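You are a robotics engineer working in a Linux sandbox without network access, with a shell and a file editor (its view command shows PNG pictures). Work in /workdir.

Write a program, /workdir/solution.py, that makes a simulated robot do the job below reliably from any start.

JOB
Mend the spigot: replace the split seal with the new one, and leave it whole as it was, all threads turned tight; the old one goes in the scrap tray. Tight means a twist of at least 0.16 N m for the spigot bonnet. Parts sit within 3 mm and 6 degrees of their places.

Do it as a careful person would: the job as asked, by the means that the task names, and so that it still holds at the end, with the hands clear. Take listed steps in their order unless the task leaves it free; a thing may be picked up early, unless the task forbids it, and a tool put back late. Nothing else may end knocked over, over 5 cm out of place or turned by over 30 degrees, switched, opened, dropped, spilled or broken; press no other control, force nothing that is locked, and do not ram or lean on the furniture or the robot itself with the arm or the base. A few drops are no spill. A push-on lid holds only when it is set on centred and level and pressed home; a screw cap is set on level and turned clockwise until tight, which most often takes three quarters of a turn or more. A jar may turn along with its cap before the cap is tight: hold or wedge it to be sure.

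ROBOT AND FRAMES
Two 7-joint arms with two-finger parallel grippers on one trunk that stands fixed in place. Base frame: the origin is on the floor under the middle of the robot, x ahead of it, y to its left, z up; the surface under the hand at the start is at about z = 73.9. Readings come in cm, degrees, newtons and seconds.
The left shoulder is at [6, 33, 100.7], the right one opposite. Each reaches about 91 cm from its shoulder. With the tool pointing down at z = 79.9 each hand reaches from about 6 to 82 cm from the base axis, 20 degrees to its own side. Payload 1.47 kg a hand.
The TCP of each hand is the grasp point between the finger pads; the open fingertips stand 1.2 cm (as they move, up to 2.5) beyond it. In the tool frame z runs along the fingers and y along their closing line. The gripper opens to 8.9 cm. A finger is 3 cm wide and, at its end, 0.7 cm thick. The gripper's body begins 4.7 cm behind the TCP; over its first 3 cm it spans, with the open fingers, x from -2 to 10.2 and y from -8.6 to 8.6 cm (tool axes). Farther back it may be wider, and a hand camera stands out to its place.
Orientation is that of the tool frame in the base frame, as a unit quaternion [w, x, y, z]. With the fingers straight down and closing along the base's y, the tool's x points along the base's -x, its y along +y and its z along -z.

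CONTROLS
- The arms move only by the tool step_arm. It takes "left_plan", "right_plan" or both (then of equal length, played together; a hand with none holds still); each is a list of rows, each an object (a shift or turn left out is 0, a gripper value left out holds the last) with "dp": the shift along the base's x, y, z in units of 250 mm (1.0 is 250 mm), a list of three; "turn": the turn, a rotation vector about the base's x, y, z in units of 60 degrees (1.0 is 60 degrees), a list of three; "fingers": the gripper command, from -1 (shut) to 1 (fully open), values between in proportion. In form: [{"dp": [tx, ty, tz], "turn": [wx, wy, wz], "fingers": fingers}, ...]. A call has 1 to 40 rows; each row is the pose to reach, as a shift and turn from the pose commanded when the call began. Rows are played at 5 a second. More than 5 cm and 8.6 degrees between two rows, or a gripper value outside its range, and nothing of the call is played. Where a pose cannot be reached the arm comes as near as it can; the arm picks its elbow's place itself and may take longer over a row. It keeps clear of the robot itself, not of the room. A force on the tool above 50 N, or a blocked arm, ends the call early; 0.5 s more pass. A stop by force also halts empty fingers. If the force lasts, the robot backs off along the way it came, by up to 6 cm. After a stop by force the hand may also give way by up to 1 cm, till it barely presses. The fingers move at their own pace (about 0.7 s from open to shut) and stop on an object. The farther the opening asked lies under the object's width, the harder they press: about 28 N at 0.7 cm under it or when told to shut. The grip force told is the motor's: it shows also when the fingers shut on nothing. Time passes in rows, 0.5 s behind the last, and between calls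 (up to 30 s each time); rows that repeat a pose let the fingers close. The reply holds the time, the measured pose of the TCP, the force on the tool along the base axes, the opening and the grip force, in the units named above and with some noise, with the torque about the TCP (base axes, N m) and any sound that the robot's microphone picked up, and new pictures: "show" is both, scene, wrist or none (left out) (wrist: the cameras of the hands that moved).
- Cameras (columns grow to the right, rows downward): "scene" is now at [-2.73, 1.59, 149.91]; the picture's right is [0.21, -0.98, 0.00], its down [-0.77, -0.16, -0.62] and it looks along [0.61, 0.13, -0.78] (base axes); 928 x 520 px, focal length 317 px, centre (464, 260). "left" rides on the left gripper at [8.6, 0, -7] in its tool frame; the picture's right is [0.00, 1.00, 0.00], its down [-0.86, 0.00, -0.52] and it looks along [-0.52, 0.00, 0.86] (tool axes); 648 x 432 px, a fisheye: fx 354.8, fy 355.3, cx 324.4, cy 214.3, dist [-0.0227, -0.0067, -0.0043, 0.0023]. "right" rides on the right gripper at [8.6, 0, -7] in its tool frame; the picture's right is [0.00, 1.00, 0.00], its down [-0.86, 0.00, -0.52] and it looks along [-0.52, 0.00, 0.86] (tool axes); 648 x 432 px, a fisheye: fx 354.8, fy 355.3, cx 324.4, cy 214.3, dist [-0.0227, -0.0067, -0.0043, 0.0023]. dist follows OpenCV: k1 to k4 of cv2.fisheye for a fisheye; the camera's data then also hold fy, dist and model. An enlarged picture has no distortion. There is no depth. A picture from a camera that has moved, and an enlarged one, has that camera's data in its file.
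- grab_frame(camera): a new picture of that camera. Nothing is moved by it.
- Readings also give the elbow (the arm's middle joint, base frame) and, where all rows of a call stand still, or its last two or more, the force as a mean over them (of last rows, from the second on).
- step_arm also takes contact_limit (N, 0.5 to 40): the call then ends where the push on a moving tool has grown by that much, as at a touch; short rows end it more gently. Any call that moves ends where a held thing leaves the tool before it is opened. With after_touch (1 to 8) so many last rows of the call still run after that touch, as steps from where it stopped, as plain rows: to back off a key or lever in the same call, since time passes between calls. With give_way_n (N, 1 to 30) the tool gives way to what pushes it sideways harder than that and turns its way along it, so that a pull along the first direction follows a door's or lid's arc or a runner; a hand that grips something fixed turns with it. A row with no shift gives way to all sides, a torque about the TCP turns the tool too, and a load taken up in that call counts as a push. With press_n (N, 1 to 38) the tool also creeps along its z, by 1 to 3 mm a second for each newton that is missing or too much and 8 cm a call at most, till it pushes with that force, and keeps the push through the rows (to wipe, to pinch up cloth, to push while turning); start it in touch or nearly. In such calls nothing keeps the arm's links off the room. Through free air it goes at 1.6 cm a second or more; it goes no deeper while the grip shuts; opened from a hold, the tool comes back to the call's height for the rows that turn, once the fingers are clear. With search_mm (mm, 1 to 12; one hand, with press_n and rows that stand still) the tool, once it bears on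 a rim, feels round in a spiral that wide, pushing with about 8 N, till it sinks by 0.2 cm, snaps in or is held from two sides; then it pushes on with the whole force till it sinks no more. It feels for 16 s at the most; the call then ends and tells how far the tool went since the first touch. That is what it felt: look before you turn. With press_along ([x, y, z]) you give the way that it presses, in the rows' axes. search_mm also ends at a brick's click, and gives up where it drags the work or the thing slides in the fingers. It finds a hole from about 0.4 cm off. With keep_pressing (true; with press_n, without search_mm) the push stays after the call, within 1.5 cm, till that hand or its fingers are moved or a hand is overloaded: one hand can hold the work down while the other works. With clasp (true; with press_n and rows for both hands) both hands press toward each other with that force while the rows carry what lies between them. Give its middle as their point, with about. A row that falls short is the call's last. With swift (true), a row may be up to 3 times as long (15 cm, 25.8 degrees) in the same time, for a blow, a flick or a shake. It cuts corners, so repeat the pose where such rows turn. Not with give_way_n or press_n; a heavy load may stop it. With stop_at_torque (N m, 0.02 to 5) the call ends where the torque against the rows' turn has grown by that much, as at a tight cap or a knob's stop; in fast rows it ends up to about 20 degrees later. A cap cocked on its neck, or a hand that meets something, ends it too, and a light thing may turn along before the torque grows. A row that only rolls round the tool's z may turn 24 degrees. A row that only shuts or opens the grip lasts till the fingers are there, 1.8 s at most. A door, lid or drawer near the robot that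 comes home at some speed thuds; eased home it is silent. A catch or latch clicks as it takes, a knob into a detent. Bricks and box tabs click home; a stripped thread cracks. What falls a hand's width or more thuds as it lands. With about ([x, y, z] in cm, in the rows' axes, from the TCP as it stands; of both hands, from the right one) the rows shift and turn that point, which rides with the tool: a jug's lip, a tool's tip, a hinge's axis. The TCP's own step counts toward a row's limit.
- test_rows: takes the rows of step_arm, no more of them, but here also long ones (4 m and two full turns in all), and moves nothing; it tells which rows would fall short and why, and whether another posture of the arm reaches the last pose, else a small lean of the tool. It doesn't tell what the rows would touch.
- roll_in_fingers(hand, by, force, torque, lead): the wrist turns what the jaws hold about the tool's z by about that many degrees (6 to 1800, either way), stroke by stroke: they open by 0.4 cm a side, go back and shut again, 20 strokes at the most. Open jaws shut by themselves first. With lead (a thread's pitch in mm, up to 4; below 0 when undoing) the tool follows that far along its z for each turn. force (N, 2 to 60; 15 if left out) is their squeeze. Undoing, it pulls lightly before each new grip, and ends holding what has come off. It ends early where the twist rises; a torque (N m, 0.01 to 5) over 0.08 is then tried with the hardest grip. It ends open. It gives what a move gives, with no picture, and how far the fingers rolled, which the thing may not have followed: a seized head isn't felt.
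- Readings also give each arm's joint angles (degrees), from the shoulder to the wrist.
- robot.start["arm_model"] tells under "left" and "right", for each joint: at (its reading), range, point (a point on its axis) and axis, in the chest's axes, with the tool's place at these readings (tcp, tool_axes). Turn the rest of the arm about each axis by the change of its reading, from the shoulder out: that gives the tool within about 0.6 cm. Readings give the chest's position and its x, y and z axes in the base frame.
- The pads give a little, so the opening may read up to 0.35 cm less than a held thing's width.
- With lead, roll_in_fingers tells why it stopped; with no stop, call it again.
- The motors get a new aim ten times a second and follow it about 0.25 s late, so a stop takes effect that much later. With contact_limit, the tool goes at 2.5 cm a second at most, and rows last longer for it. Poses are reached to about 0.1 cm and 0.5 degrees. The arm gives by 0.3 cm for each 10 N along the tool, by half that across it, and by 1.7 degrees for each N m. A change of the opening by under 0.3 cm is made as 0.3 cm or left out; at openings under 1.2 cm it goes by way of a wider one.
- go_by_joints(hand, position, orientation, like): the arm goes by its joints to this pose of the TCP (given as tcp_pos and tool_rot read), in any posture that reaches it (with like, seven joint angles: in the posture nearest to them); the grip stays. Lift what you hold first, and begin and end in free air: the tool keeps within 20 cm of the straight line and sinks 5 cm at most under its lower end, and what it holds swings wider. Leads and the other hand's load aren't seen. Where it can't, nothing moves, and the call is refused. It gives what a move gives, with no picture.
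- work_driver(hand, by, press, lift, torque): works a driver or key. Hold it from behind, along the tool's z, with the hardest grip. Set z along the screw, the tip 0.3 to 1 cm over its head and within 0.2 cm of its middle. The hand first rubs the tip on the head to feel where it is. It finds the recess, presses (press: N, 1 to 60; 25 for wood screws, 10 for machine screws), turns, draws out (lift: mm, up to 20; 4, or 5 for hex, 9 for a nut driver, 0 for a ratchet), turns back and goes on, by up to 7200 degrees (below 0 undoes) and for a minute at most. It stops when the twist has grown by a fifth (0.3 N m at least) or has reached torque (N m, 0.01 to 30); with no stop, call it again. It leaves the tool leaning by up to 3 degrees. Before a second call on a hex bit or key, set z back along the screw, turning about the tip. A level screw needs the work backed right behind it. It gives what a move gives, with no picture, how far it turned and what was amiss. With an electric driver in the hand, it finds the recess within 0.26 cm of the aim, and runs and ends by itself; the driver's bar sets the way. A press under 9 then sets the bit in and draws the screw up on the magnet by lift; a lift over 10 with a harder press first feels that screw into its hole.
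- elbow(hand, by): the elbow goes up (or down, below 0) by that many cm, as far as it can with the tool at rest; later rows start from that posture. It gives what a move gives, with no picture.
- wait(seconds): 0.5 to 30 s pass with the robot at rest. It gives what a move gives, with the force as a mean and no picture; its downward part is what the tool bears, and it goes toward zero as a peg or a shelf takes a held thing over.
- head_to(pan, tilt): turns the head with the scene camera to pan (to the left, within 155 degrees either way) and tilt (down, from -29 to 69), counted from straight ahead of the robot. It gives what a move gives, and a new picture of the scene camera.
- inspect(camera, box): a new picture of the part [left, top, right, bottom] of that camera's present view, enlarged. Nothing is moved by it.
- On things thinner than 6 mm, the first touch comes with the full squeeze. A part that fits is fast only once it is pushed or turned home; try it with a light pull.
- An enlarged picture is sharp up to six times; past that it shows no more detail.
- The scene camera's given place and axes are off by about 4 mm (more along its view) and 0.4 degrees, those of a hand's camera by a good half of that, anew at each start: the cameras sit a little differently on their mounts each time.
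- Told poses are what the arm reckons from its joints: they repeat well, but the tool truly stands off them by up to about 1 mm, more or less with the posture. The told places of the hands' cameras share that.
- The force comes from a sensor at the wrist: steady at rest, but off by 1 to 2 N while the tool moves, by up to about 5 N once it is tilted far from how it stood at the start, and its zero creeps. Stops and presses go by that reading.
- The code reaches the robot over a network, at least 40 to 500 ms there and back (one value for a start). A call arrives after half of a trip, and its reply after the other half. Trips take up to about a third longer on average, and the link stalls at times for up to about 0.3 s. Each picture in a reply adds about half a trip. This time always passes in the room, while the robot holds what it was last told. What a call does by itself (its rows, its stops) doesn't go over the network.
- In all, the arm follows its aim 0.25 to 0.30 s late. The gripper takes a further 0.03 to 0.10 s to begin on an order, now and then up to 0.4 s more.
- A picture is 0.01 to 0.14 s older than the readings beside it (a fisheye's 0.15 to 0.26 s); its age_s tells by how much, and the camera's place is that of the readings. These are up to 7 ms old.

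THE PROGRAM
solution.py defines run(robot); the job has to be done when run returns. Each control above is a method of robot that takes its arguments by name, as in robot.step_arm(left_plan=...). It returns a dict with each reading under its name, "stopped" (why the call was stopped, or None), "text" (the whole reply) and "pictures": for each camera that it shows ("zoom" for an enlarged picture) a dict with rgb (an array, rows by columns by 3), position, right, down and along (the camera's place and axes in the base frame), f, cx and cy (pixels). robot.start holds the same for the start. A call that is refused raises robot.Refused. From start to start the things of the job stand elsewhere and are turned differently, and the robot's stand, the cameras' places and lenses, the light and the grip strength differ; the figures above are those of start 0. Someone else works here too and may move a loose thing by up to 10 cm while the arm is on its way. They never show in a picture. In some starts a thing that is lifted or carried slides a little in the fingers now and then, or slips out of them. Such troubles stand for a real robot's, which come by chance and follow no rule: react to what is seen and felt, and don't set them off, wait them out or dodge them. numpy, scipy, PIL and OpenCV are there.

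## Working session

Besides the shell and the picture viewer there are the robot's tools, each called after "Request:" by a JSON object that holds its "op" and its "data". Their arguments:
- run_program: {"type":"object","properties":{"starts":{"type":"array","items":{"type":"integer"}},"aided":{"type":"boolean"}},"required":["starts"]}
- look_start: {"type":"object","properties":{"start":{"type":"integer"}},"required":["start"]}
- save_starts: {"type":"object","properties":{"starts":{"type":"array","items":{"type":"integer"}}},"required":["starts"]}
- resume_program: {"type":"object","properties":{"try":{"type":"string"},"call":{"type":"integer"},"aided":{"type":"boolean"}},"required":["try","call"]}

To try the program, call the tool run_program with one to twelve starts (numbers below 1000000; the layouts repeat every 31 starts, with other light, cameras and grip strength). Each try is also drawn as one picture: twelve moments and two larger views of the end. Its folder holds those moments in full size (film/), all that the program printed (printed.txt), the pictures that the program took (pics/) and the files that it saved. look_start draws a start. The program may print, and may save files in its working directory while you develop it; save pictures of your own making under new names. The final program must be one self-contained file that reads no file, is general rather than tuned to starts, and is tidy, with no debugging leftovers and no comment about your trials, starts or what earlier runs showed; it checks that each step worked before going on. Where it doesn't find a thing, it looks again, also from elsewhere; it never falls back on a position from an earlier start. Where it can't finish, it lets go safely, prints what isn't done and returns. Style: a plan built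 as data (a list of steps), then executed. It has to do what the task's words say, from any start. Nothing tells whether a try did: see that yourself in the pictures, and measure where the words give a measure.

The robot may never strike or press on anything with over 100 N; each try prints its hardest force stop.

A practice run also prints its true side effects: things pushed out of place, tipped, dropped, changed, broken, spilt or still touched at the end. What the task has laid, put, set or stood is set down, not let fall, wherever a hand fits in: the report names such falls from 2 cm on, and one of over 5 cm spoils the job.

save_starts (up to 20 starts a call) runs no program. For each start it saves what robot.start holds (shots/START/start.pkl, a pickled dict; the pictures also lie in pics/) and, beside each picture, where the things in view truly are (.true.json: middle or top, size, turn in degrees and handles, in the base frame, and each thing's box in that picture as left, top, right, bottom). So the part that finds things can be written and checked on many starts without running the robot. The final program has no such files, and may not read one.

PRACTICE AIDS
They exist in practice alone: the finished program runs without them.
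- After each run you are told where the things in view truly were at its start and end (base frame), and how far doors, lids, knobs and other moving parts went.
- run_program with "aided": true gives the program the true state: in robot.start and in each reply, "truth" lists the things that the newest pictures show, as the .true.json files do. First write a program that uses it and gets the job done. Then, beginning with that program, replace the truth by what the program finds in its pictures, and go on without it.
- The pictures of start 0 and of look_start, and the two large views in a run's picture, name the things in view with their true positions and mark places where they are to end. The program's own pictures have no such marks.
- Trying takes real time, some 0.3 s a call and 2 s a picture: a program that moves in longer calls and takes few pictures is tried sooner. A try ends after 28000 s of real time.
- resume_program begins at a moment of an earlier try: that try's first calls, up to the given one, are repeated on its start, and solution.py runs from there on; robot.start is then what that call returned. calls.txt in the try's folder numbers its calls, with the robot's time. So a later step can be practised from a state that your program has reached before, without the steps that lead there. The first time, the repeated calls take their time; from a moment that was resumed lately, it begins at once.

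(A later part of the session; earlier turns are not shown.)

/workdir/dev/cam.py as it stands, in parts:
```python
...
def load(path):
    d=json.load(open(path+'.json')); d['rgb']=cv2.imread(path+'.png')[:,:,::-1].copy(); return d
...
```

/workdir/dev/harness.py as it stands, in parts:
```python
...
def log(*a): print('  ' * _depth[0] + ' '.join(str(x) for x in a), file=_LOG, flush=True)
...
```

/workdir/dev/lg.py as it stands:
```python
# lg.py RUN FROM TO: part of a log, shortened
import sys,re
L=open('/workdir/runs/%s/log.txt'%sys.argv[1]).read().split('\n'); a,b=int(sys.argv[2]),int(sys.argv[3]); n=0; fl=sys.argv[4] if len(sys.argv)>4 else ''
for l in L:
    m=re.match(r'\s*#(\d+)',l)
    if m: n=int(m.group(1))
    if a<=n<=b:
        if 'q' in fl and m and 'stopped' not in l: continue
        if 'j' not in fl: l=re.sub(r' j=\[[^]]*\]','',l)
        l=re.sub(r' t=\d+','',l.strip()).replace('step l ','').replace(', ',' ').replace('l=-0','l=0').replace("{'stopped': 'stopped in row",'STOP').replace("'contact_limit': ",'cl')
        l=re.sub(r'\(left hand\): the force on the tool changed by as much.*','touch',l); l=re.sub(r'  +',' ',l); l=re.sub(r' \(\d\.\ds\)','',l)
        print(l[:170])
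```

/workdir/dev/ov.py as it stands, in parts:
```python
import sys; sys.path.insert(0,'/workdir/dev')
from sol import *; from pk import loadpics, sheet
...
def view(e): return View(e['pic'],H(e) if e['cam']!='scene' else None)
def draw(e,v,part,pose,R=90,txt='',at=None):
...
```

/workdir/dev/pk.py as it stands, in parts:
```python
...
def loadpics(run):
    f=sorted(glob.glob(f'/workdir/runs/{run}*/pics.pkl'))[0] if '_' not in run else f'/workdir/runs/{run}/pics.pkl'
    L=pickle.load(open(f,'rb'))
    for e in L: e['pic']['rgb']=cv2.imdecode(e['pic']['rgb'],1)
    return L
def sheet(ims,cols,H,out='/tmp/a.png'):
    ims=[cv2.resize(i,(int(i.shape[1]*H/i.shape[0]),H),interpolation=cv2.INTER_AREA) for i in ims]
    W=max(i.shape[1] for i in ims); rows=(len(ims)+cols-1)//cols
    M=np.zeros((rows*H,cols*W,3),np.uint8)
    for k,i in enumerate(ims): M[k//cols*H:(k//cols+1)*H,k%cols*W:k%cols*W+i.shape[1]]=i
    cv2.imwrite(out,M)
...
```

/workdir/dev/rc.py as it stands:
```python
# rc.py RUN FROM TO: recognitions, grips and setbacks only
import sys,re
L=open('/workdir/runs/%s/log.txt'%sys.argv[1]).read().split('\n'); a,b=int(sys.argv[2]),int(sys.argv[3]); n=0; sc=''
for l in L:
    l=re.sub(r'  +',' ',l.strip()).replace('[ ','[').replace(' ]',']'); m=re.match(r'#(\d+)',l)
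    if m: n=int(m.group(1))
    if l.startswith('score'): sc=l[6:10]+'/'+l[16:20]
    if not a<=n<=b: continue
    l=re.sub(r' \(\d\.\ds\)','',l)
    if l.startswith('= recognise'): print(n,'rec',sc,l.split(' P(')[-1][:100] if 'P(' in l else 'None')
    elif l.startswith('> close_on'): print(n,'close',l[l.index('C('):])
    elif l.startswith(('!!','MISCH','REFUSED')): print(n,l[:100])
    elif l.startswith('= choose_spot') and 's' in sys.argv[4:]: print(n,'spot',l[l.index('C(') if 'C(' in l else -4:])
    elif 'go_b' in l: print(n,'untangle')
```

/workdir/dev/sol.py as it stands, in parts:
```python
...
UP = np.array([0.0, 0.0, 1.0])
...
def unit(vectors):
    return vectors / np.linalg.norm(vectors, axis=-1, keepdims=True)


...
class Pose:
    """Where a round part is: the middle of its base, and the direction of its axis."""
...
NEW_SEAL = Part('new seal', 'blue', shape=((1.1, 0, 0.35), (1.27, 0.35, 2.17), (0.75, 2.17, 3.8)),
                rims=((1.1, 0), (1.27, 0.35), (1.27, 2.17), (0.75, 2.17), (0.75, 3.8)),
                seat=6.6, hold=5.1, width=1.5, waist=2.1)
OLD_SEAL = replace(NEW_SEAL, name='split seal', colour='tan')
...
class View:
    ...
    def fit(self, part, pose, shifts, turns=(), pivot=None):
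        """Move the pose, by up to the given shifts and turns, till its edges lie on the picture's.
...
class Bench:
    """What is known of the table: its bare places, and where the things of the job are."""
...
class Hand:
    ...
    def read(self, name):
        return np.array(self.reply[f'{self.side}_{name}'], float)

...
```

```bash
cd /workdir; python dev/rc.py 018_start19 0 2000 | head -70; echo; python dev/rc.py 018_start22 0 3000 s | head -90
```

```text
27 close C(0.0 left S([65. 5.1 85.34] y90 l0) w4.4)
42 rec 0.71/0.51 [66.14 19.98 74.] [0. 0. 1.]) err [-0.06 0.08 -0.03] tilt 0
47 close C(0.0 left S([65. 5.1 87.45] y90 l0) w1.8)
55 MISCHIEF drop stem S([54.64 13.85 78.41] y59 l55) r 13 a 152
60 !! set_down Slipped dropped on purpose
64 rec 0.52/0.29 [54.31 11.12 75.46] [0.44 0.89 -0.14]) err [0.06 0.07 0.03] tilt 98
69 close C(0.0 left S([65. 5.1 85.64] y90 l0) w1.5)
77 MISCHIEF drop split seal S([52.78 5.42 80.54] y73 l55) r 13 a 192 flip
81 !! set_down Slipped dropped on purpose
85 rec 0.49/0.32 [49.71 1.67 75.27] [-0.6 0.8 0.]) err [0.07 0.1 -0.03] tilt 90
87 rec 0.48/0.32 [49.81 1.77 75.27] [-0.66 0.75 0.]) err [0.06 0.1 -0.03] tilt 90
96 rec 0.40/0.33 [49.58 1.46 75.27] [-0.59 0.81 0.]) err [-0.04 -0.1 -0.03] tilt 90
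97 close C(2.8 right S([48.34 3.16 76.75] y131 l0) w2.5)
101 !! close_on Setback the split seal was not where the fingers went
103 rec 0.38/0.34 [49.63 1.49 75.27] [-0.62 0.79 0.]) err [-0.04 -0.12 -0.03] tilt 90
105 rec 0.39/0.33 [49.61 1.46 75.27] [-0.6 0.8 0.]) err [-0.02 -0.12 -0.03] tilt 90
108 rec 0.37/0.32 None
108 !! pick Setback the split seal is no longer where it was
110 rec 0.39/0.33 [49.62 1.52 75.27] [-0.64 0.77 0.]) err [-0.09 -0.11 -0.03] tilt 90
112 rec 0.39/0.33 [49.59 1.49 75.27] [-0.62 0.78 0.]) err [-0.09 -0.12 -0.03] tilt 90
115 rec 0.40/0.33 [49.64 1.49 75.27] [-0.62 0.79 0.]) err [-0.03 -0.11 -0.03] tilt 90
115 close C(3.1 right S([48.35 3.14 76.75] y128 l0) w2.5)
119 !! close_on Setback the split seal was not where the fingers went
121 rec 0.40/0.34 [49.57 1.46 75.27] [-0.6 0.8 0.]) err [-0.06 -0.12 -0.03] tilt 90
123 rec 0.41/0.34 [49.61 1.46 75.27] [-0.61 0.79 0.]) err [-0.05 -0.13 -0.03] tilt 90
127 rec 0.50/0.37 [49.6 1.8 75.27] [-0.61 0.79 0.]) err [-0.06 0.2 -0.03] tilt 90
128 close C(2.5 right S([48.31 3.46 76.75] y308 l0) w2.5)
145 rec 0.47/0.33 [63.26 -18.52 75.72] [0.93 0.38 0.]) err [0.22 -0. 0.02] tilt 90
151 rec 0.63/0.51 [52.45 -0.49 74.] [0. 0. 1.]) err [-0.05 0.11 0.] tilt 0
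154 rec 0.62/0.52 [52.43 -0.49 74.] [0. 0. 1.]) err [-0.07 0.11 0.] tilt 0
154 close C(0.0 left S([52.43 -0.49 79.1] y90 l0) w1.5)
160 MISCHIEF drop new seal S([61.39 -2.72 79.68] y232 l70) r 5 a 254
166 !! lower_on Slipped dropped on purpose
170 rec 0.24/0.22 None
177 rec 0.55/0.30 [66.96 -6.83 75.27] [-0.88 -0.48 0.]) err [-0.21 -0.14 -0.03] tilt 90
181 rec 0.55/0.28 [67.04 -6.85 75.27] [-0.87 -0.49 0.]) err [-0.12 -0.18 -0.03] tilt 90
181 close C(11.7 right S([65.38 -7.78 76.75] y119 l0) w3.8)
185 !! close_on Setback the new seal was not where the fingers went
187 rec 0.52/0.29 [67.06 -6.9 75.27] [-0.88 -0.48 0.]) err [-0.11 -0.22 -0.03] tilt 90
190 rec 0.51/0.26 [67.04 -6.86 75.27] [-0.87 -0.49 0.]) err [-0.11 -0.19 -0.03] tilt 90
190 close C(12.2 right S([65.39 -7.79 76.75] y119 l0) w3.8)
194 !! close_on Setback the new seal was not where the fingers went
196 rec 0.52/0.27 [67.01 -6.83 75.27] [-0.86 -0.51 0.]) err [-0.13 -0.19 -0.03] tilt 90
199 rec 0.50/0.27 [66.95 -6.79 75.27] [-0.84 -0.54 0.]) err [-0.15 -0.21 -0.03] tilt 90
199 close C(12.2 right S([65.35 -7.81 76.75] y120 l0) w3.8)
203 !! close_on Setback the new seal was not where the fingers went
205 rec 0.50/0.28 [67.05 -6.86 75.27] [-0.87 -0.49 0.]) err [-0.12 -0.18 -0.03] tilt 90
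209 rec 0.53/0.29 [67.13 -6.56 75.27] [-0.87 -0.49 0.]) err [-0.03 0.12 -0.03] tilt 90
210 close C(11.6 right S([65.47 -7.48 76.75] y-61 l0) w3.8)
214 !! close_on Setback the new seal was not where the fingers went
216 rec 0.52/0.29 [67.13 -6.54 75.27] [-0.87 -0.49 0.]) err [-0.03 0.13 -0.03] tilt 90
218 rec 0.51/0.28 [67.12 -6.54 75.27] [-0.87 -0.49 0.]) err [-0.03 0.12 -0.03] tilt 90
218 close C(11.6 right S([65.47 -7.48 76.75] y-61 l0) w3.8)
222 !! close_on Setback the new seal was not where the fingers went

26 close C(0.0 left S([55.01 9.98 85.33] y90 l0) w4.4)
32 spot C(3.2 left S([58. 24. 77.45] y311 l-0) w4.4)
32 MISCHIEF drop bonnet S([43.63 8.55 80.56] y227 l55) r 10 a 180
38 !! set_down Slipped dropped on purpose
42 rec 0.03/0.03 None
48 rec 0.72/0.63 [38.25 4.14 78.95] [0. 0. -1.]) err [-5.95 -5.06 -3.43] tilt 56
52 close C(0.0 left S([55.01 9.98 87.51] y90 l0) w1.8)
60 spot C(2.7 left S([58. 24.03 78.59] y90 l-0) w1.8)
63 spot C(0.3 left S([58. 24.03 78.59] y90 l-0) w1.8)
69 rec 0.63/0.27 [58.09 23.99 74.] [0. 0. 1.]) err [3.09 13.99 -8.8] tilt 0
73 close C(0.0 left S([55.01 9.98 85.67] y90 l0) w1.5)
81 MISCHIEF drop split seal S([65.28 27.33 77.89] y92 l65) r 17 a 53
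85 !! set_down Slipped dropped on purpose
89 rec 0.57/0.42 [65.14 23.82 75.27] [-0.05 1. 0.])
91 rec 0.54/0.40 [65.18 23.81 75.27] [-0.06 1. 0.])
95 rec 0.57/0.42 [65.13 23.83 75.27] [-0.06 1. 0.])
95 close C(4.0 left S([64.95 26.99 76.77] y93 l62) w2.5)
113 rec 0.58/0.41 [54.19 -5.9 74.45] [0. 0. 1.])
116 rec 0.64/0.52 [35.1 -1.62 74.] [0. 0. 1.]) err [0. -0.02 0.] tilt 0
120 rec 0.64/0.51 [35.09 -1.61 74.] [0. 0. 1.]) err [-0.01 -0.01 0.] tilt 0
120 close C(0.0 left S([35.09 -1.61 79.1] y90 l0) w1.5)
126 MISCHIEF drop new seal S([46.45 25.74 77.79] y70 l70) r 16 a 128 flip
131 !! lower_on Slipped dropped on purpose
135 rec 0.64/0.45 [45.2 22.23 75.27] [0.32 0.95 0.]) err [10.71 25.62 -0.63] tilt 0
141 rec 0.69/0.41 [45.19 22.29 75.27] [0.36 0.93 0.]) err [10.77 25.66 -0.63] tilt 0
141 close C(4.0 left S([46.12 24.78 77.17] y251 l-28) w2.5)
147 spot C(4.5 left S([53.41 38.17 76.71] y251 l62) w2.5)
150 spot C(1.9 left S([53.41 38.17 76.71] y251 l62) w2.4)
156 rec 0.57/0.46 [54.08 40.09 74.] [0. 0. 1.]) err [18.98 41.69 0.] tilt 0
161 rec 0.64/0.51 [54.11 40.03 74.] [0. 0. 1.]) err [19.01 41.63 0.] tilt 0
161 close C(0.0 left S([54.11 40.03 79.1] y90 l0) w1.5)
197 rec 0.62/0.26 [58.08 24. 74.] [0. 0. 1.]) err [3.08 14. -8.8] tilt 0
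200 rec 0.62/0.25 [58.07 24. 74.] [0. 0. 1.]) err [3.07 14. -8.8] tilt 0
200 close C(0.0 left S([58.07 24. 78.7] y90 l0) w1.8)
206 MISCHIEF drop stem S([47.11 19.03 79.57] y45 l65) r 12 a 146 flip
208 !! lower_on Slipped the stem slipped out of the fingers
212 rec 0.67/0.45 [33.32 19.55 75.46] [0.15 -0.98 -0.14]) err [-21.2 6.52 -10.87] tilt 0
217 rec 0.68/0.41 [33.33 19.62 75.46] [0.15 -0.98 -0.14]) err [-21.2 6.59 -10.87] tilt 0
217 close C(7.6 left S([33.65 17.57 76.75] y99 l0) w2.4)
223 spot C(5.4 left S([51.76 21.37 76.73] y69 l8) w2.4)
226 spot C(1.8 left S([51.76 21.37 76.73] y69 l8) w2.4)
232 rec 0.71/0.39 [52.41 22.9 75.46] [-0.36 -0.92 -0.14]) err [-3.71 10.04 -10.87] tilt 0
236 rec 0.67/0.38 [52.42 22.93 75.46] [-0.36 -0.92 -0.14]) err [-3.7 10.07 -10.87] tilt 0
236 close C(7.7 left S([51.66 20.99 76.75] y69 l0) w2.4)
242 spot C(1.9 left S([51.74 21.33 76.77] y69 l8) w2.4)
245 spot C(1.9 left S([51.74 21.33 76.77] y69 l8) w2.4)
251 rec 0.66/0.40 [52.38 22.76 75.46] [-0.36 -0.92 -0.14]) err [-3.73 9.89 -10.87] tilt 0
255 rec 0.66/0.37 [52.37 22.79 75.46] [-0.35 -0.93 -0.14]) err [-3.72 9.92 -10.87] tilt 0
255 close C(7.7 left S([51.63 20.84 76.75] y69 l0) w2.4)
261 spot C(1.9 left S([51.76 21.36 76.76] y69 l8) w2.3)
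264 spot C(1.8 left S([51.76 21.36 76.76] y69 l8) w2.3)
270 rec 0.71/0.39 [52.38 22.91 75.46] [-0.35 -0.93 -0.14]) err [-3.72 10.04 -10.87] tilt 0
274 rec 0.68/0.38 [52.4 22.9 75.46] [-0.35 -0.92 -0.14]) err [-3.7 10.03 -10.87] tilt 0
274 close C(7.7 left S([51.65 20.96 76.75] y69 l0) w2.4)
280 spot C(1.9 left S([51.76 21.38 76.72] y69 l8) w2.3)
283 spot C(1.8 left S([51.76 21.38 76.72] y69 l8) w2.3)
289 rec 0.73/0.37 [52.35 22.86 75.46] [-0.35 -0.92 -0.14]) err [-3.75 10. -10.87] tilt 0
293 rec 0.71/0.37 [52.37 22.86 75.46] [-0.35 -0.92 -0.14]) err [-3.73 9.99 -10.87] tilt 0
293 close C(7.7 left S([51.63 20.92 76.75] y69 l0) w2.4)
299 spot C(1.9 left S([51.76 21.37 76.78] y69 l8) w2.4)
302 spot C(1.8 left S([51.76 21.37 76.78] y69 l8) w2.4)
308 rec 0.70/0.40 [52.37 22.82 75.46] [-0.36 -0.92 -0.14]) err [-3.76 9.96 -10.87] tilt 0
312 rec 0.65/0.38 [52.35 22.85 75.46] [-0.37 -0.92 -0.14]) err [-3.78 9.99 -10.87] tilt 0
312 close C(7.7 left S([51.58 20.91 76.75] y68 l0) w2.4)
318 spot C(2.0 left S([51.75 21.38 76.81] y68 l8) w2.3)
321 spot C(1.9 left S([51.75 21.38 76.81] y69 l8) w2.3)
325 !! fetch Setback the stem cannot be brought upright
327 rec 0.71/0.44 [52.32 22.79 75.46] [-0.35 -0.92 -0.14]) err [-3.78 9.93 -10.87] tilt 0
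332 rec 0.00/0.00 None
332 !! pick Setback the stem is no longer where it was
334 rec 0.00/0.00 None
337 rec 0.00/0.00 None
349 rec 0.60/0.35 [52.25 22.84 75.46] [-0.35 -0.93 -0.14]) err [-3.83 9.96 -10.87] tilt 0
354 rec 0.00/0.00 None
354 !! pick Setback the stem is no longer where it was
356 rec 0.00/0.00 None
359 rec 0.00/0.00 None
372 rec 0.55/0.37 [52.29 22.82 75.46] [-0.36 -0.92 -0.14]) err [-3.82 9.96 -10.87] tilt 0
377 rec 0.00/0.00 None
377 !! pick Setback the stem is no longer where it was
379 rec 0.00/0.00 None
381 rec 0.00/0.00 None
392 rec 0.54/0.36 [52.28 22.81 75.46] [-0.35 -0.92 -0.14]) err [-3.81 9.95 -10.87] tilt 0
396 rec 0.00/0.00 None
396 !! pick Setback the stem is no longer where it was
```

```bash
cd /workdir; python dev/lg.py 018_start22 212 250 q | head -60; python dev/lg.py 018_start22 325 340 | head -40; cat dev/pk.py; tail -8 runs/018_start22/log.txt; ls runs/018_start22
```

```text
score 0.00 next 0.00 least 0.50
= on_spigot stem None
score 0.67 next 0.45 least 0.38
= recognise stem P([33.32 19.55 75.46] [ 0.15 -0.98 -0.14]) err [-21.2 6.52 -10.87] tilt 0
= locate P([33.32 19.55 75.46] [ 0.15 -0.98 -0.14]) err [-21.2 6.52 -10.87] tilt 0
= choose_grip stem C(7.6 left S([33.64 17.5 76.75] y99 l0) w2.4)
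score 0.68 next 0.41 least 0.38
= recognise stem P([33.33 19.62 75.46] [ 0.15 -0.98 -0.14]) err [-21.2 6.59 -10.87] tilt 0
> close_on left stem P([33.33 19.62 75.46] [ 0.15 -0.98 -0.14]) C(7.6 left S([33.65 17.57 76.75] y99 l0) w2.4)
= fit_load stem (P([-2.11 -0. 1.27] [0.99 0. 0.15]) 0.65) err [-21.18 6.64 -10.93] tilt 0
= pick left
> set_down left .
= choose_spot stem C(5.4 left S([51.76 21.37 76.73] y69 l8) w2.4)
= choose_spot stem C(1.8 left S([51.76 21.37 76.73] y69 l8) w2.4)
#228 p=[51.73 21.38 76.72] y=69 l=8 F=[-0.4 -0.7 -0.5] T=0.02 o=2.38 {cl3} STOP 9 touch
= set_down True
> pick stem
> locate stem
score 0.00 next 0.00 least 0.50
= on_spigot stem None
score 0.71 next 0.39 least 0.38
= recognise stem P([52.41 22.9 75.46] [-0.36 -0.92 -0.14]) err [ -3.71 10.04 -10.87] tilt 0
= locate P([52.41 22.9 75.46] [-0.36 -0.92 -0.14]) err [ -3.71 10.04 -10.87] tilt 0
= choose_grip stem C(7.7 left S([51.65 20.97 76.75] y69 l0) w2.4)
score 0.00 next 0.00 least 0.50
= on_spigot stem None
score 0.67 next 0.38 least 0.38
= recognise stem P([52.42 22.93 75.46] [-0.36 -0.92 -0.14]) err [ -3.7 10.07 -10.87] tilt 0
> close_on left stem P([52.42 22.93 75.46] [-0.36 -0.92 -0.14]) C(7.7 left S([51.66 20.99 76.75] y69 l0) w2.4)
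= fit_load stem (P([-2.16 0. 1.36] [ 0.99 -0. 0.15]) 0.65) err [ -3.71 10.14 -10.99] tilt 0
= pick left
> set_down left .
= choose_spot stem C(1.9 left S([51.74 21.33 76.77] y69 l8) w2.4)
= choose_spot stem C(1.9 left S([51.74 21.33 76.77] y69 l8) w2.4)
#247 p=[51.73 21.36 76.77] y=69 l=8 F=[-0.1 -0.7 -0.3] T=-0.01 o=2.38 {cl3} STOP 9 touch
= set_down True
> pick stem
> locate stem
#325 p=[51.69 21.35 83.77] y=69 l=8 F=[-0.4 -1.0 -0.1] T=0.00 o=4.52
= set_down True
!! fetch Setback the stem cannot be brought upright
> fit_stem stem
> lower_on stem 10.40 8.80
> fetch stem
> pick stem
> locate stem
#327 look left
score 0.00 next 0.00 least 0.50
= on_spigot stem None
score 0.71 next 0.44 least 0.38
= recognise stem P([52.32 22.79 75.46] [-0.35 -0.92 -0.14]) err [ -3.78 9.93 -10.87] tilt 0
= locate P([52.32 22.79 75.46] [-0.35 -0.92 -0.14]) err [ -3.78 9.93 -10.87] tilt 0
= choose_grip stem C(7.9 left S([51.58 20.85 76.75] y-111 l0) w2.4)
#328 p=[51.7 21.36 83.75] y=69 l=8 F=[-0.4 -0.9 -0.1] T=0.00 o=4.91
#329 p=[51.64 20.89 85.74] y=214 l=2 F=[0.3 -1.4 0.2] T=0.01 o=4.91
#330 p=[51.6 20.82 86.06] y=249 l=0 F=[0.1 -1.3 0.4] T=-0.01 o=4.91
#332 look left
score 0.00 next 0.00 least 0.50
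= on_spigot stem None
= recognise stem None
!! pick Setback the stem is no longer where it was
> fit_stem stem
> lower_on stem 10.40 8.80
> fetch stem
> pick stem
> locate stem
#334 look left
score 0.00 next 0.00 least 0.50
= on_spigot stem None
= recognise stem None
= choose_grip stem C(7.9 left S([51.58 20.85 76.75] y-111 l0) w2.4)
#335 elbo l p=[51.64 20.85 86.1] y=249 l=0 F=[-0.2 -1.2 0.3] T=0.00 o=4.91 {'by': 15}
#337 look left
score 0.00 next 0.00 least 0.50
= on_spigot stem None
= recognise stem None
#338 look scene
#339 p=[51.64 20.82 86.09] y=249 l=0 F=[-0.2 -1.3 0.2] T=0.00 o=8.89
import sys,pickle,glob,cv2,numpy as np
def loadpics(run):
    f=sorted(glob.glob(f'/workdir/runs/{run}*/pics.pkl'))[0] if '_' not in run else f'/workdir/runs/{run}/pics.pkl'
    L=pickle.load(open(f,'rb'))
    for e in L: e['pic']['rgb']=cv2.imdecode(e['pic']['rgb'],1)
    return L
def sheet(ims,cols,H,out='/tmp/a.png'):
    ims=[cv2.resize(i,(int(i.shape[1]*H/i.shape[0]),H),interpolation=cv2.INTER_AREA) for i in ims]
    W=max(i.shape[1] for i in ims); rows=(len(ims)+cols-1)//cols
    M=np.zeros((rows*H,cols*W,3),np.uint8)
    for k,i in enumerate(ims): M[k//cols*H:(k//cols+1)*H,k%cols*W:k%cols*W+i.shape[1]]=i
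    cv2.imwrite(out,M)
def label(e):
    im=e['pic']['rgb'][:,:,::-1]
    if e['cam']!='scene': im=im[::-1,::-1]
    im=im.copy(); cv2.putText(im,'%d %s'%(e['n'],e['tag']),(5,im.shape[0]-10),0,0.9,(0,0,255),2); return im
if __name__=='__main__':
    L=loadpics(sys.argv[1]); ns=[int(a) for a in sys.argv[4:]]
    print([(e['n'],e['tag']) for e in L] if not ns else '')
    sheet([label(e) for e in L if not ns or e['n'] in ns],int(sys.argv[2]),int(sys.argv[3]))
        = recognise stem None  (0.1s)
      !! pick Setback the stem is no longer where it was
> stand_clear
  #397 step l t=920 p=[48.0, 44.97, 105.98] y=280 l=-0 F=[0.6, -0.9, 0.9] T=0.00 o=4.95 j=[17, -10, -30, 111, -5, 78, 88]  
END 397 calls; spigot [55.01  9.98 74.  ] pipe [1.   0.05 0.  ] mount [-0.03  0.12  0.47 -0.08  0.03  0.02] tray P([53.36 -5.43 74.  ] [-0.53  0.85  0.  ])
spigot bonnet [44.2, 9.2, 79.9] 56
spigot stem [55.0, 10.0, 85.9] 0
new seal [35.1, -1.6, 75.9] 0
calls.txt
film
film.png
log.txt
pics
pics.pkl
printed.txt
solution.py
```

```bash
cd /workdir; cat > dev/show.py <<'X'
# show.py RUN n1 n2 ...: sheet of whole pictures
import sys; sys.path.insert(0,'/workdir/dev')
from ov import *
P=loadpics(sys.argv[1]); ims=[]
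for n in map(int,sys.argv[2:]):
    e=min(P,key=lambda e:abs(e['n']-n)); im=e['pic']['rgb'][:,:,::-1].copy()
    if e['cam']!='scene': im=im[::-1,::-1].copy()
    im=cv2.resize(im,(648,432)); cv2.putText(im,'%d %s'%(e['n'],e['cam']),(5,25),0,0.8,(255,0,255),2); ims.append(im)
sheet(ims,min(3,len(ims)),400)
X
python dev/show.py 018_start22 48 212 232 332 337 349
```

```text
(no output)
```

View /tmp/a.png

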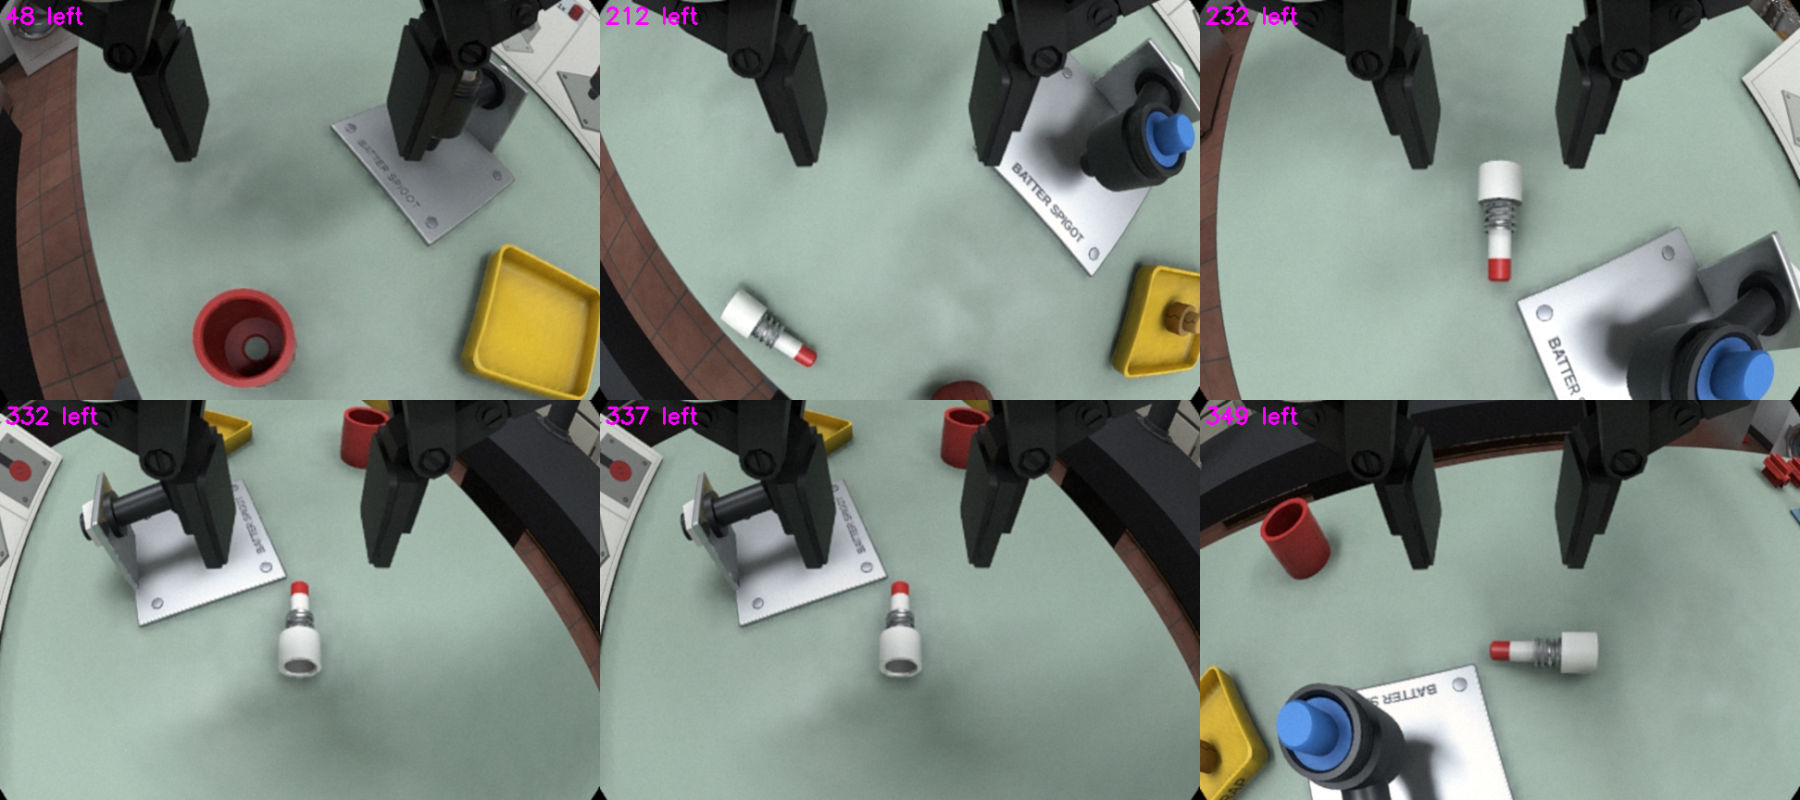

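View /workdir/runs/018_start22/film.png

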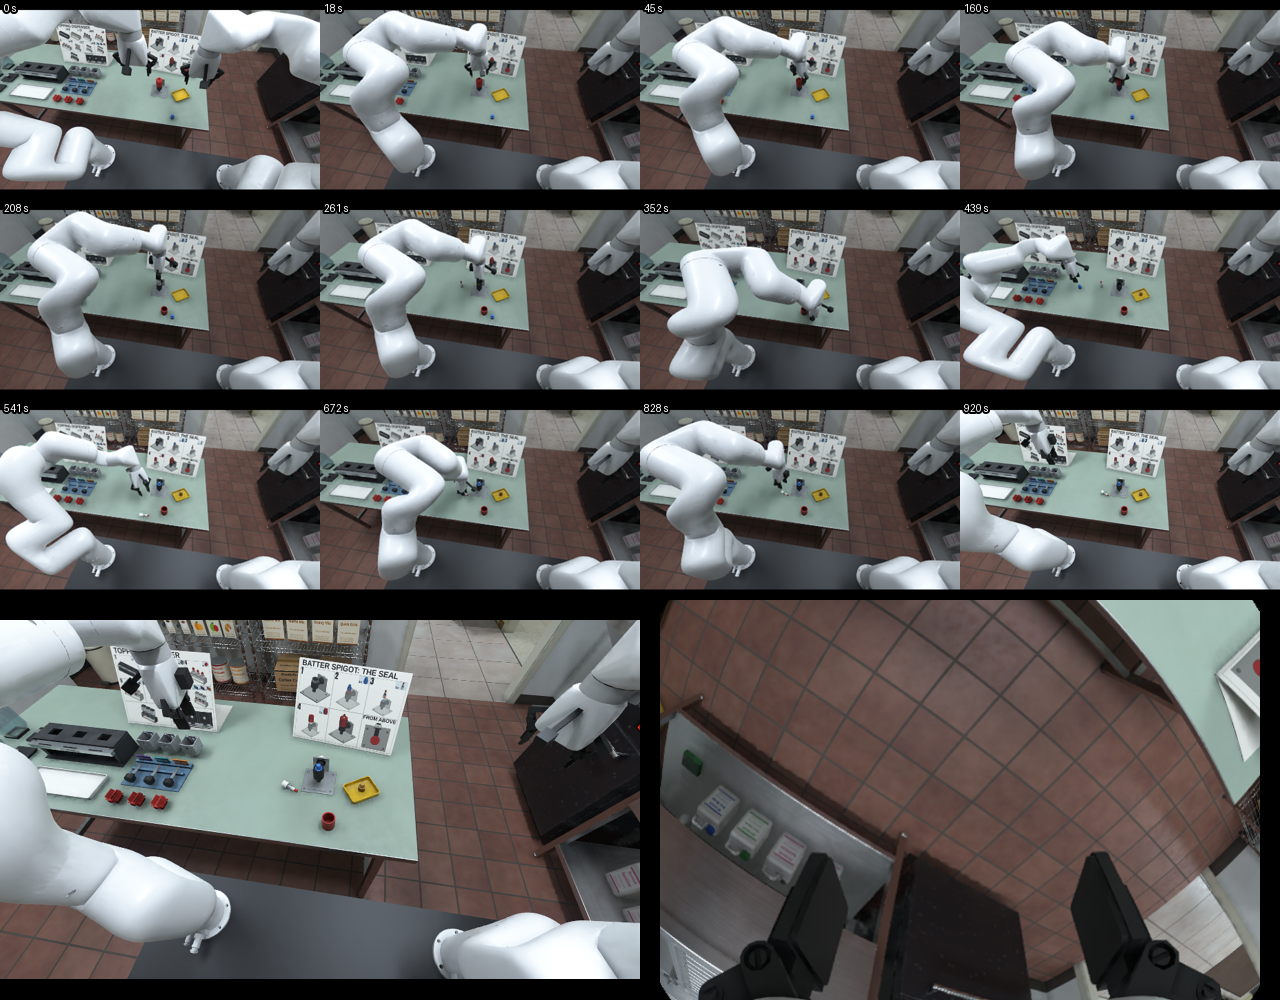

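```bash
cd /workdir; python dev/lg.py 018_start19 97 101; python dev/lg.py 018_start19 181 185; cat > dev/t5.py <<'X'
from ov import *
P={e['n']:e for e in loadpics('018_start19')}
ims=[]
for n,part,pose in ((96,OLD_SEAL,([49.58,1.46,75.27],[-.59,.81,0])),(100,OLD_SEAL,([49.58,1.46,75.27],[-.59,.81,0])),(127,OLD_SEAL,([49.6,1.8,75.27],[-.61,.79,0])),(181,NEW_SEAL,([67.04,-6.85,75.27],[-.87,-.49,0])),(184,NEW_SEAL,([67.04,-6.85,75.27],[-.87,-.49,0])),(213,NEW_SEAL,([67.13,-6.56,75.27],[-.87,-.49,0]))):
    e=P[min(P,key=lambda k:abs(k-n))]; v=view(e); pose=Pose(*map(np.array,pose))
    now,s=v.fit(part,pose,0.7*np.eye(3)[:2]); print(e['n'],now.base-pose.base,s)
    ims.append(draw(e,v,part,now,90,'%.2f'%s))
sheet(ims,3,500)
X
cd dev; python t5.py
```

```text
#97 step r p=[48.38 3.05 86.04] y=131 l=0 F=[0.5 -0.3 0.2] T=0.01 o=5.09
> close_on right split seal P([49.58 1.46 75.27] [-0.59 0.81 0. ]) C(2.8 right S([48.34 3.16 76.75] y131 l0) w2.5)
#98 step r p=[48.26 3.18 76.69] y=131 l=0 F=[0.2 -0.1 0.2] T=-0.01 o=5.09 {cl6}
#100 look right
#101 step r p=[48.45 3.04 86.06] y=131 l=-1 F=[0.7 0.0 0.1] T=0.00 o=5.09
!! close_on Setback the split seal was not where the fingers went
> scrap split seal
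> locate split seal
#181 look right
score 0.00 next 0.00 least 0.50
= on_spigot new seal None
score 0.55 next 0.28 least 0.38
= recognise new seal P([67.04 -6.85 75.27] [-0.87 -0.49 0. ]) err [-0.12 -0.18 -0.03] tilt 90
> close_on right new seal P([67.04 -6.85 75.27] [-0.87 -0.49 0. ]) C(11.7 right S([65.38 -7.78 76.75] y119 l0) w3.8)
#182 step r p=[65.39 -7.83 76.76] y=119 l=0 F=[0.2 0.0 0.8] T=0.00 o=6.40 {cl6}
#184 look right
#185 step r p=[65.23 -7.72 85.98] y=119 l=0 F=[0.5 -0.2 0.7] T=0.00 o=6.40
!! close_on Setback the new seal was not where the fingers went
> fit_seal new seal
> lower_on new seal 9.05 8.45
> fetch new seal
> pick new seal
> locate new seal
96 [ 0.   -0.01  0.  ] 0.5143319
100 [ 0.18 -0.26  0.  ] 0.31248406
127 [-0.01  0.01  0.  ] 0.6319472
181 [-0.01  0.    0.  ] 0.59378326
184 [ 0.03 -0.19  0.  ] 0.33009174
213 [ 0.13 -0.23  0.  ] 0.3560843
```

View /tmp/a.png

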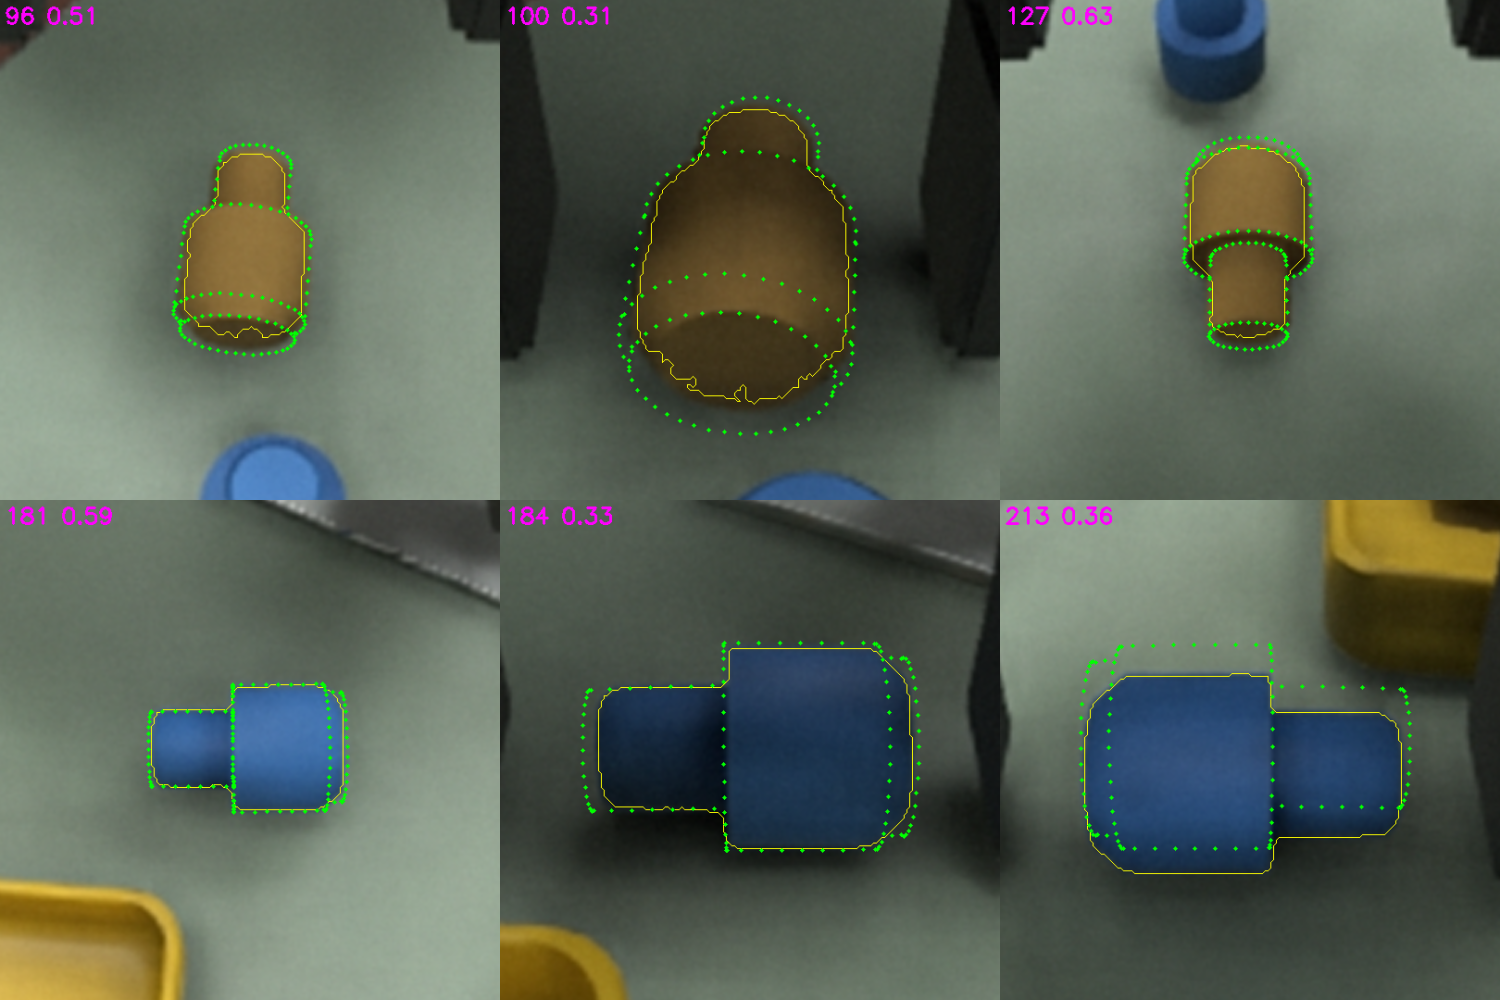

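```bash
cd /workdir/dev; cat > ds.py <<'X'
# dataset of logged recognitions
from ov import *
import re,glob,pickle
def vec(s): return np.array(s.split(),float)
def collect(prefixes):
    out=[]
    for d in sorted(sum((glob.glob('/workdir/runs/%s_start*'%p) for p in prefixes),[])):
        run=d.split('/')[-1]; P={e['n']:e for e in pickle.load(open(d+'/pics.pkl','rb'))}
        L=open(d+'/log.txt').read().split('\n'); end=[l for l in L if l.startswith('END')][0]
        m=re.search(r'spigot \[(.*?)\] pipe \[(.*?)\].*tray P\(\[(.*?)\] \[(.*?)\]',end); B=[vec(g) for g in m.groups()]
        n=None; close=None
        for l in L:
            l=l.strip(); m=re.match(r'#(\d+) look',l)
            if m:
                n=int(m.group(1))
                if close: out.append(dict(run=run,n=n,kind='close',part=close[0],pose=close[1],e=P[n],B=B)); close=None
            m=re.match(r'> close_on \w+ (.*?) P\(\[(.*?)\] \[(.*?)\]',l)
            if m: close=(m.group(1),(vec(m.group(2)),vec(m.group(3))))
            if l.startswith('!!'): close=None
            m=re.match(r'= (recognise|on_spigot|fit_load) (.*?) (None|\(?P\(\[(.*?)\] \[(.*?)\])',l)
            if m: out.append(dict(run=run,n=n,kind=m.group(1),part=m.group(2),pose=m.group(4) and (vec(m.group(4)),vec(m.group(5))),e=P[n],B=B))
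    return out
def pic(d):
    e=dict(d['e']); e['pic']=dict(e['pic']); e['pic']['rgb']=cv2.imdecode(e['pic']['rgb'],1); return e
def bench(d):
    b=Bench(); b.spigot,b.pipe=d['B'][0],unit(d['B'][1]); b.tray=Pose(d['B'][2],unit(d['B'][3])); return b
def pose_of(d): return d['pose'] and Pose(d['pose'][0],unit(d['pose'][1]))
if __name__=='__main__':
    D=collect(sys.argv[1:]); pickle.dump(D,open('/tmp/ds.pkl','wb'))
    import collections; print(collections.Counter((d['kind'],d['part'],d['pose'] is not None) for d in D))
X
python ds.py 015 016 017 018; nproc
cat > t6.py <<'X'
from ds import *
from multiprocessing import Pool
D=[d for d in pickle.load(open('/tmp/ds.pkl','rb')) if 'seal' in d['part'] and d['pose'] and d['kind'] in('recognise','close')]
ly=[d for d in D if pose_of(d).lying and d['kind']=='recognise'][::2]; up=[d for d in D if not pose_of(d).lying and d['kind']=='recognise'][::4]
print(len(ly),len(up))
V=[(view(pic(d)),pose_of(d)) for d in ly+up]
def model(p):
    rb,c,R,h,r,L,rt=p
    return replace(NEW_SEAL,shape=((rb,0,c),(R,c,h),(r,h,L)),rims=((rb,0),(R,c),(R,h),(r,h),(rt,L)))
def sc(p):
    m=model(p); s=[]
    for v,pose in V:
        if pose.lying: pose=Pose(pose.base*[1,1,0]+(pose.base[2]-1.27+p[2])*UP,pose.axis)
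        s.append(v.fit(m,pose,0.3*np.eye(3)[:2],[5*UP] if pose.lying else [])[1])
    return np.mean(s[:len(ly)]),np.mean(s[len(ly):])
if __name__=='__main__':
  p=np.array([1.1,.35,1.27,2.17,.75,3.8,.75]); best=sc(p); print(best)
  with Pool(4) as pool:
    for step in (0.1,0.05,0.05,0.02):
      for i in range(7):
        c=[p+np.eye(7)[i]*step*k for k in (-2,-1,1,2)]; r=pool.map(sc,c); j=np.argmax([sum(x) for x in r])
        if sum(r[j])>sum(best): p,best=c[j],r[j]
      print(p,np.round(best,3))
X
time python t6.py
```

```text
Counter({('recognise', 'bonnet', True): 134, ('recognise', 'stem', True): 102, ('recognise', 'new seal', True): 102, ('close', 'bonnet', True): 101, ('on_spigot', 'bonnet', True): 74, ('close', 'stem', True): 62, ('fit_load', 'bonnet', True): 57, ('on_spigot', 'stem', True): 52, ('recognise', 'split seal', True): 52, ('fit_load', 'new seal', True): 49, ('close', 'new seal', True): 48, ('fit_load', 'stem', True): 44, ('close', 'split seal', True): 34, ('on_spigot', 'stem', False): 34, ('on_spigot', 'bonnet', False): 29, ('on_spigot', 'new seal', False): 29, ('on_spigot', 'split seal', True): 26, ('on_spigot', 'new seal', True): 24, ('recognise', 'stem', False): 12, ('recognise', 'bonnet', False): 8, ('on_spigot', 'split seal', False): 8, ('fit_load', 'split seal', True): 6, ('recognise', 'new seal', False): 3, ('recognise', 'split seal', False): 1})
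2
28 25
(np.float32(0.60501015), np.float32(0.67433214))
[0.9  0.35 1.27 2.17 0.85 3.8  0.65] [0.63 0.68]
[0.95 0.3  1.27 2.17 0.8  3.75 0.7 ] [0.64 0.7 ]
[0.95 0.3  1.27 2.17 0.8  3.75 0.7 ] [0.64 0.7 ]
[0.93 0.3  1.27 2.17 0.8  3.75 0.7 ] [0.64 0.7 ]
real	0m21.244s
user	0m40.140s
sys	0m0.466s
```

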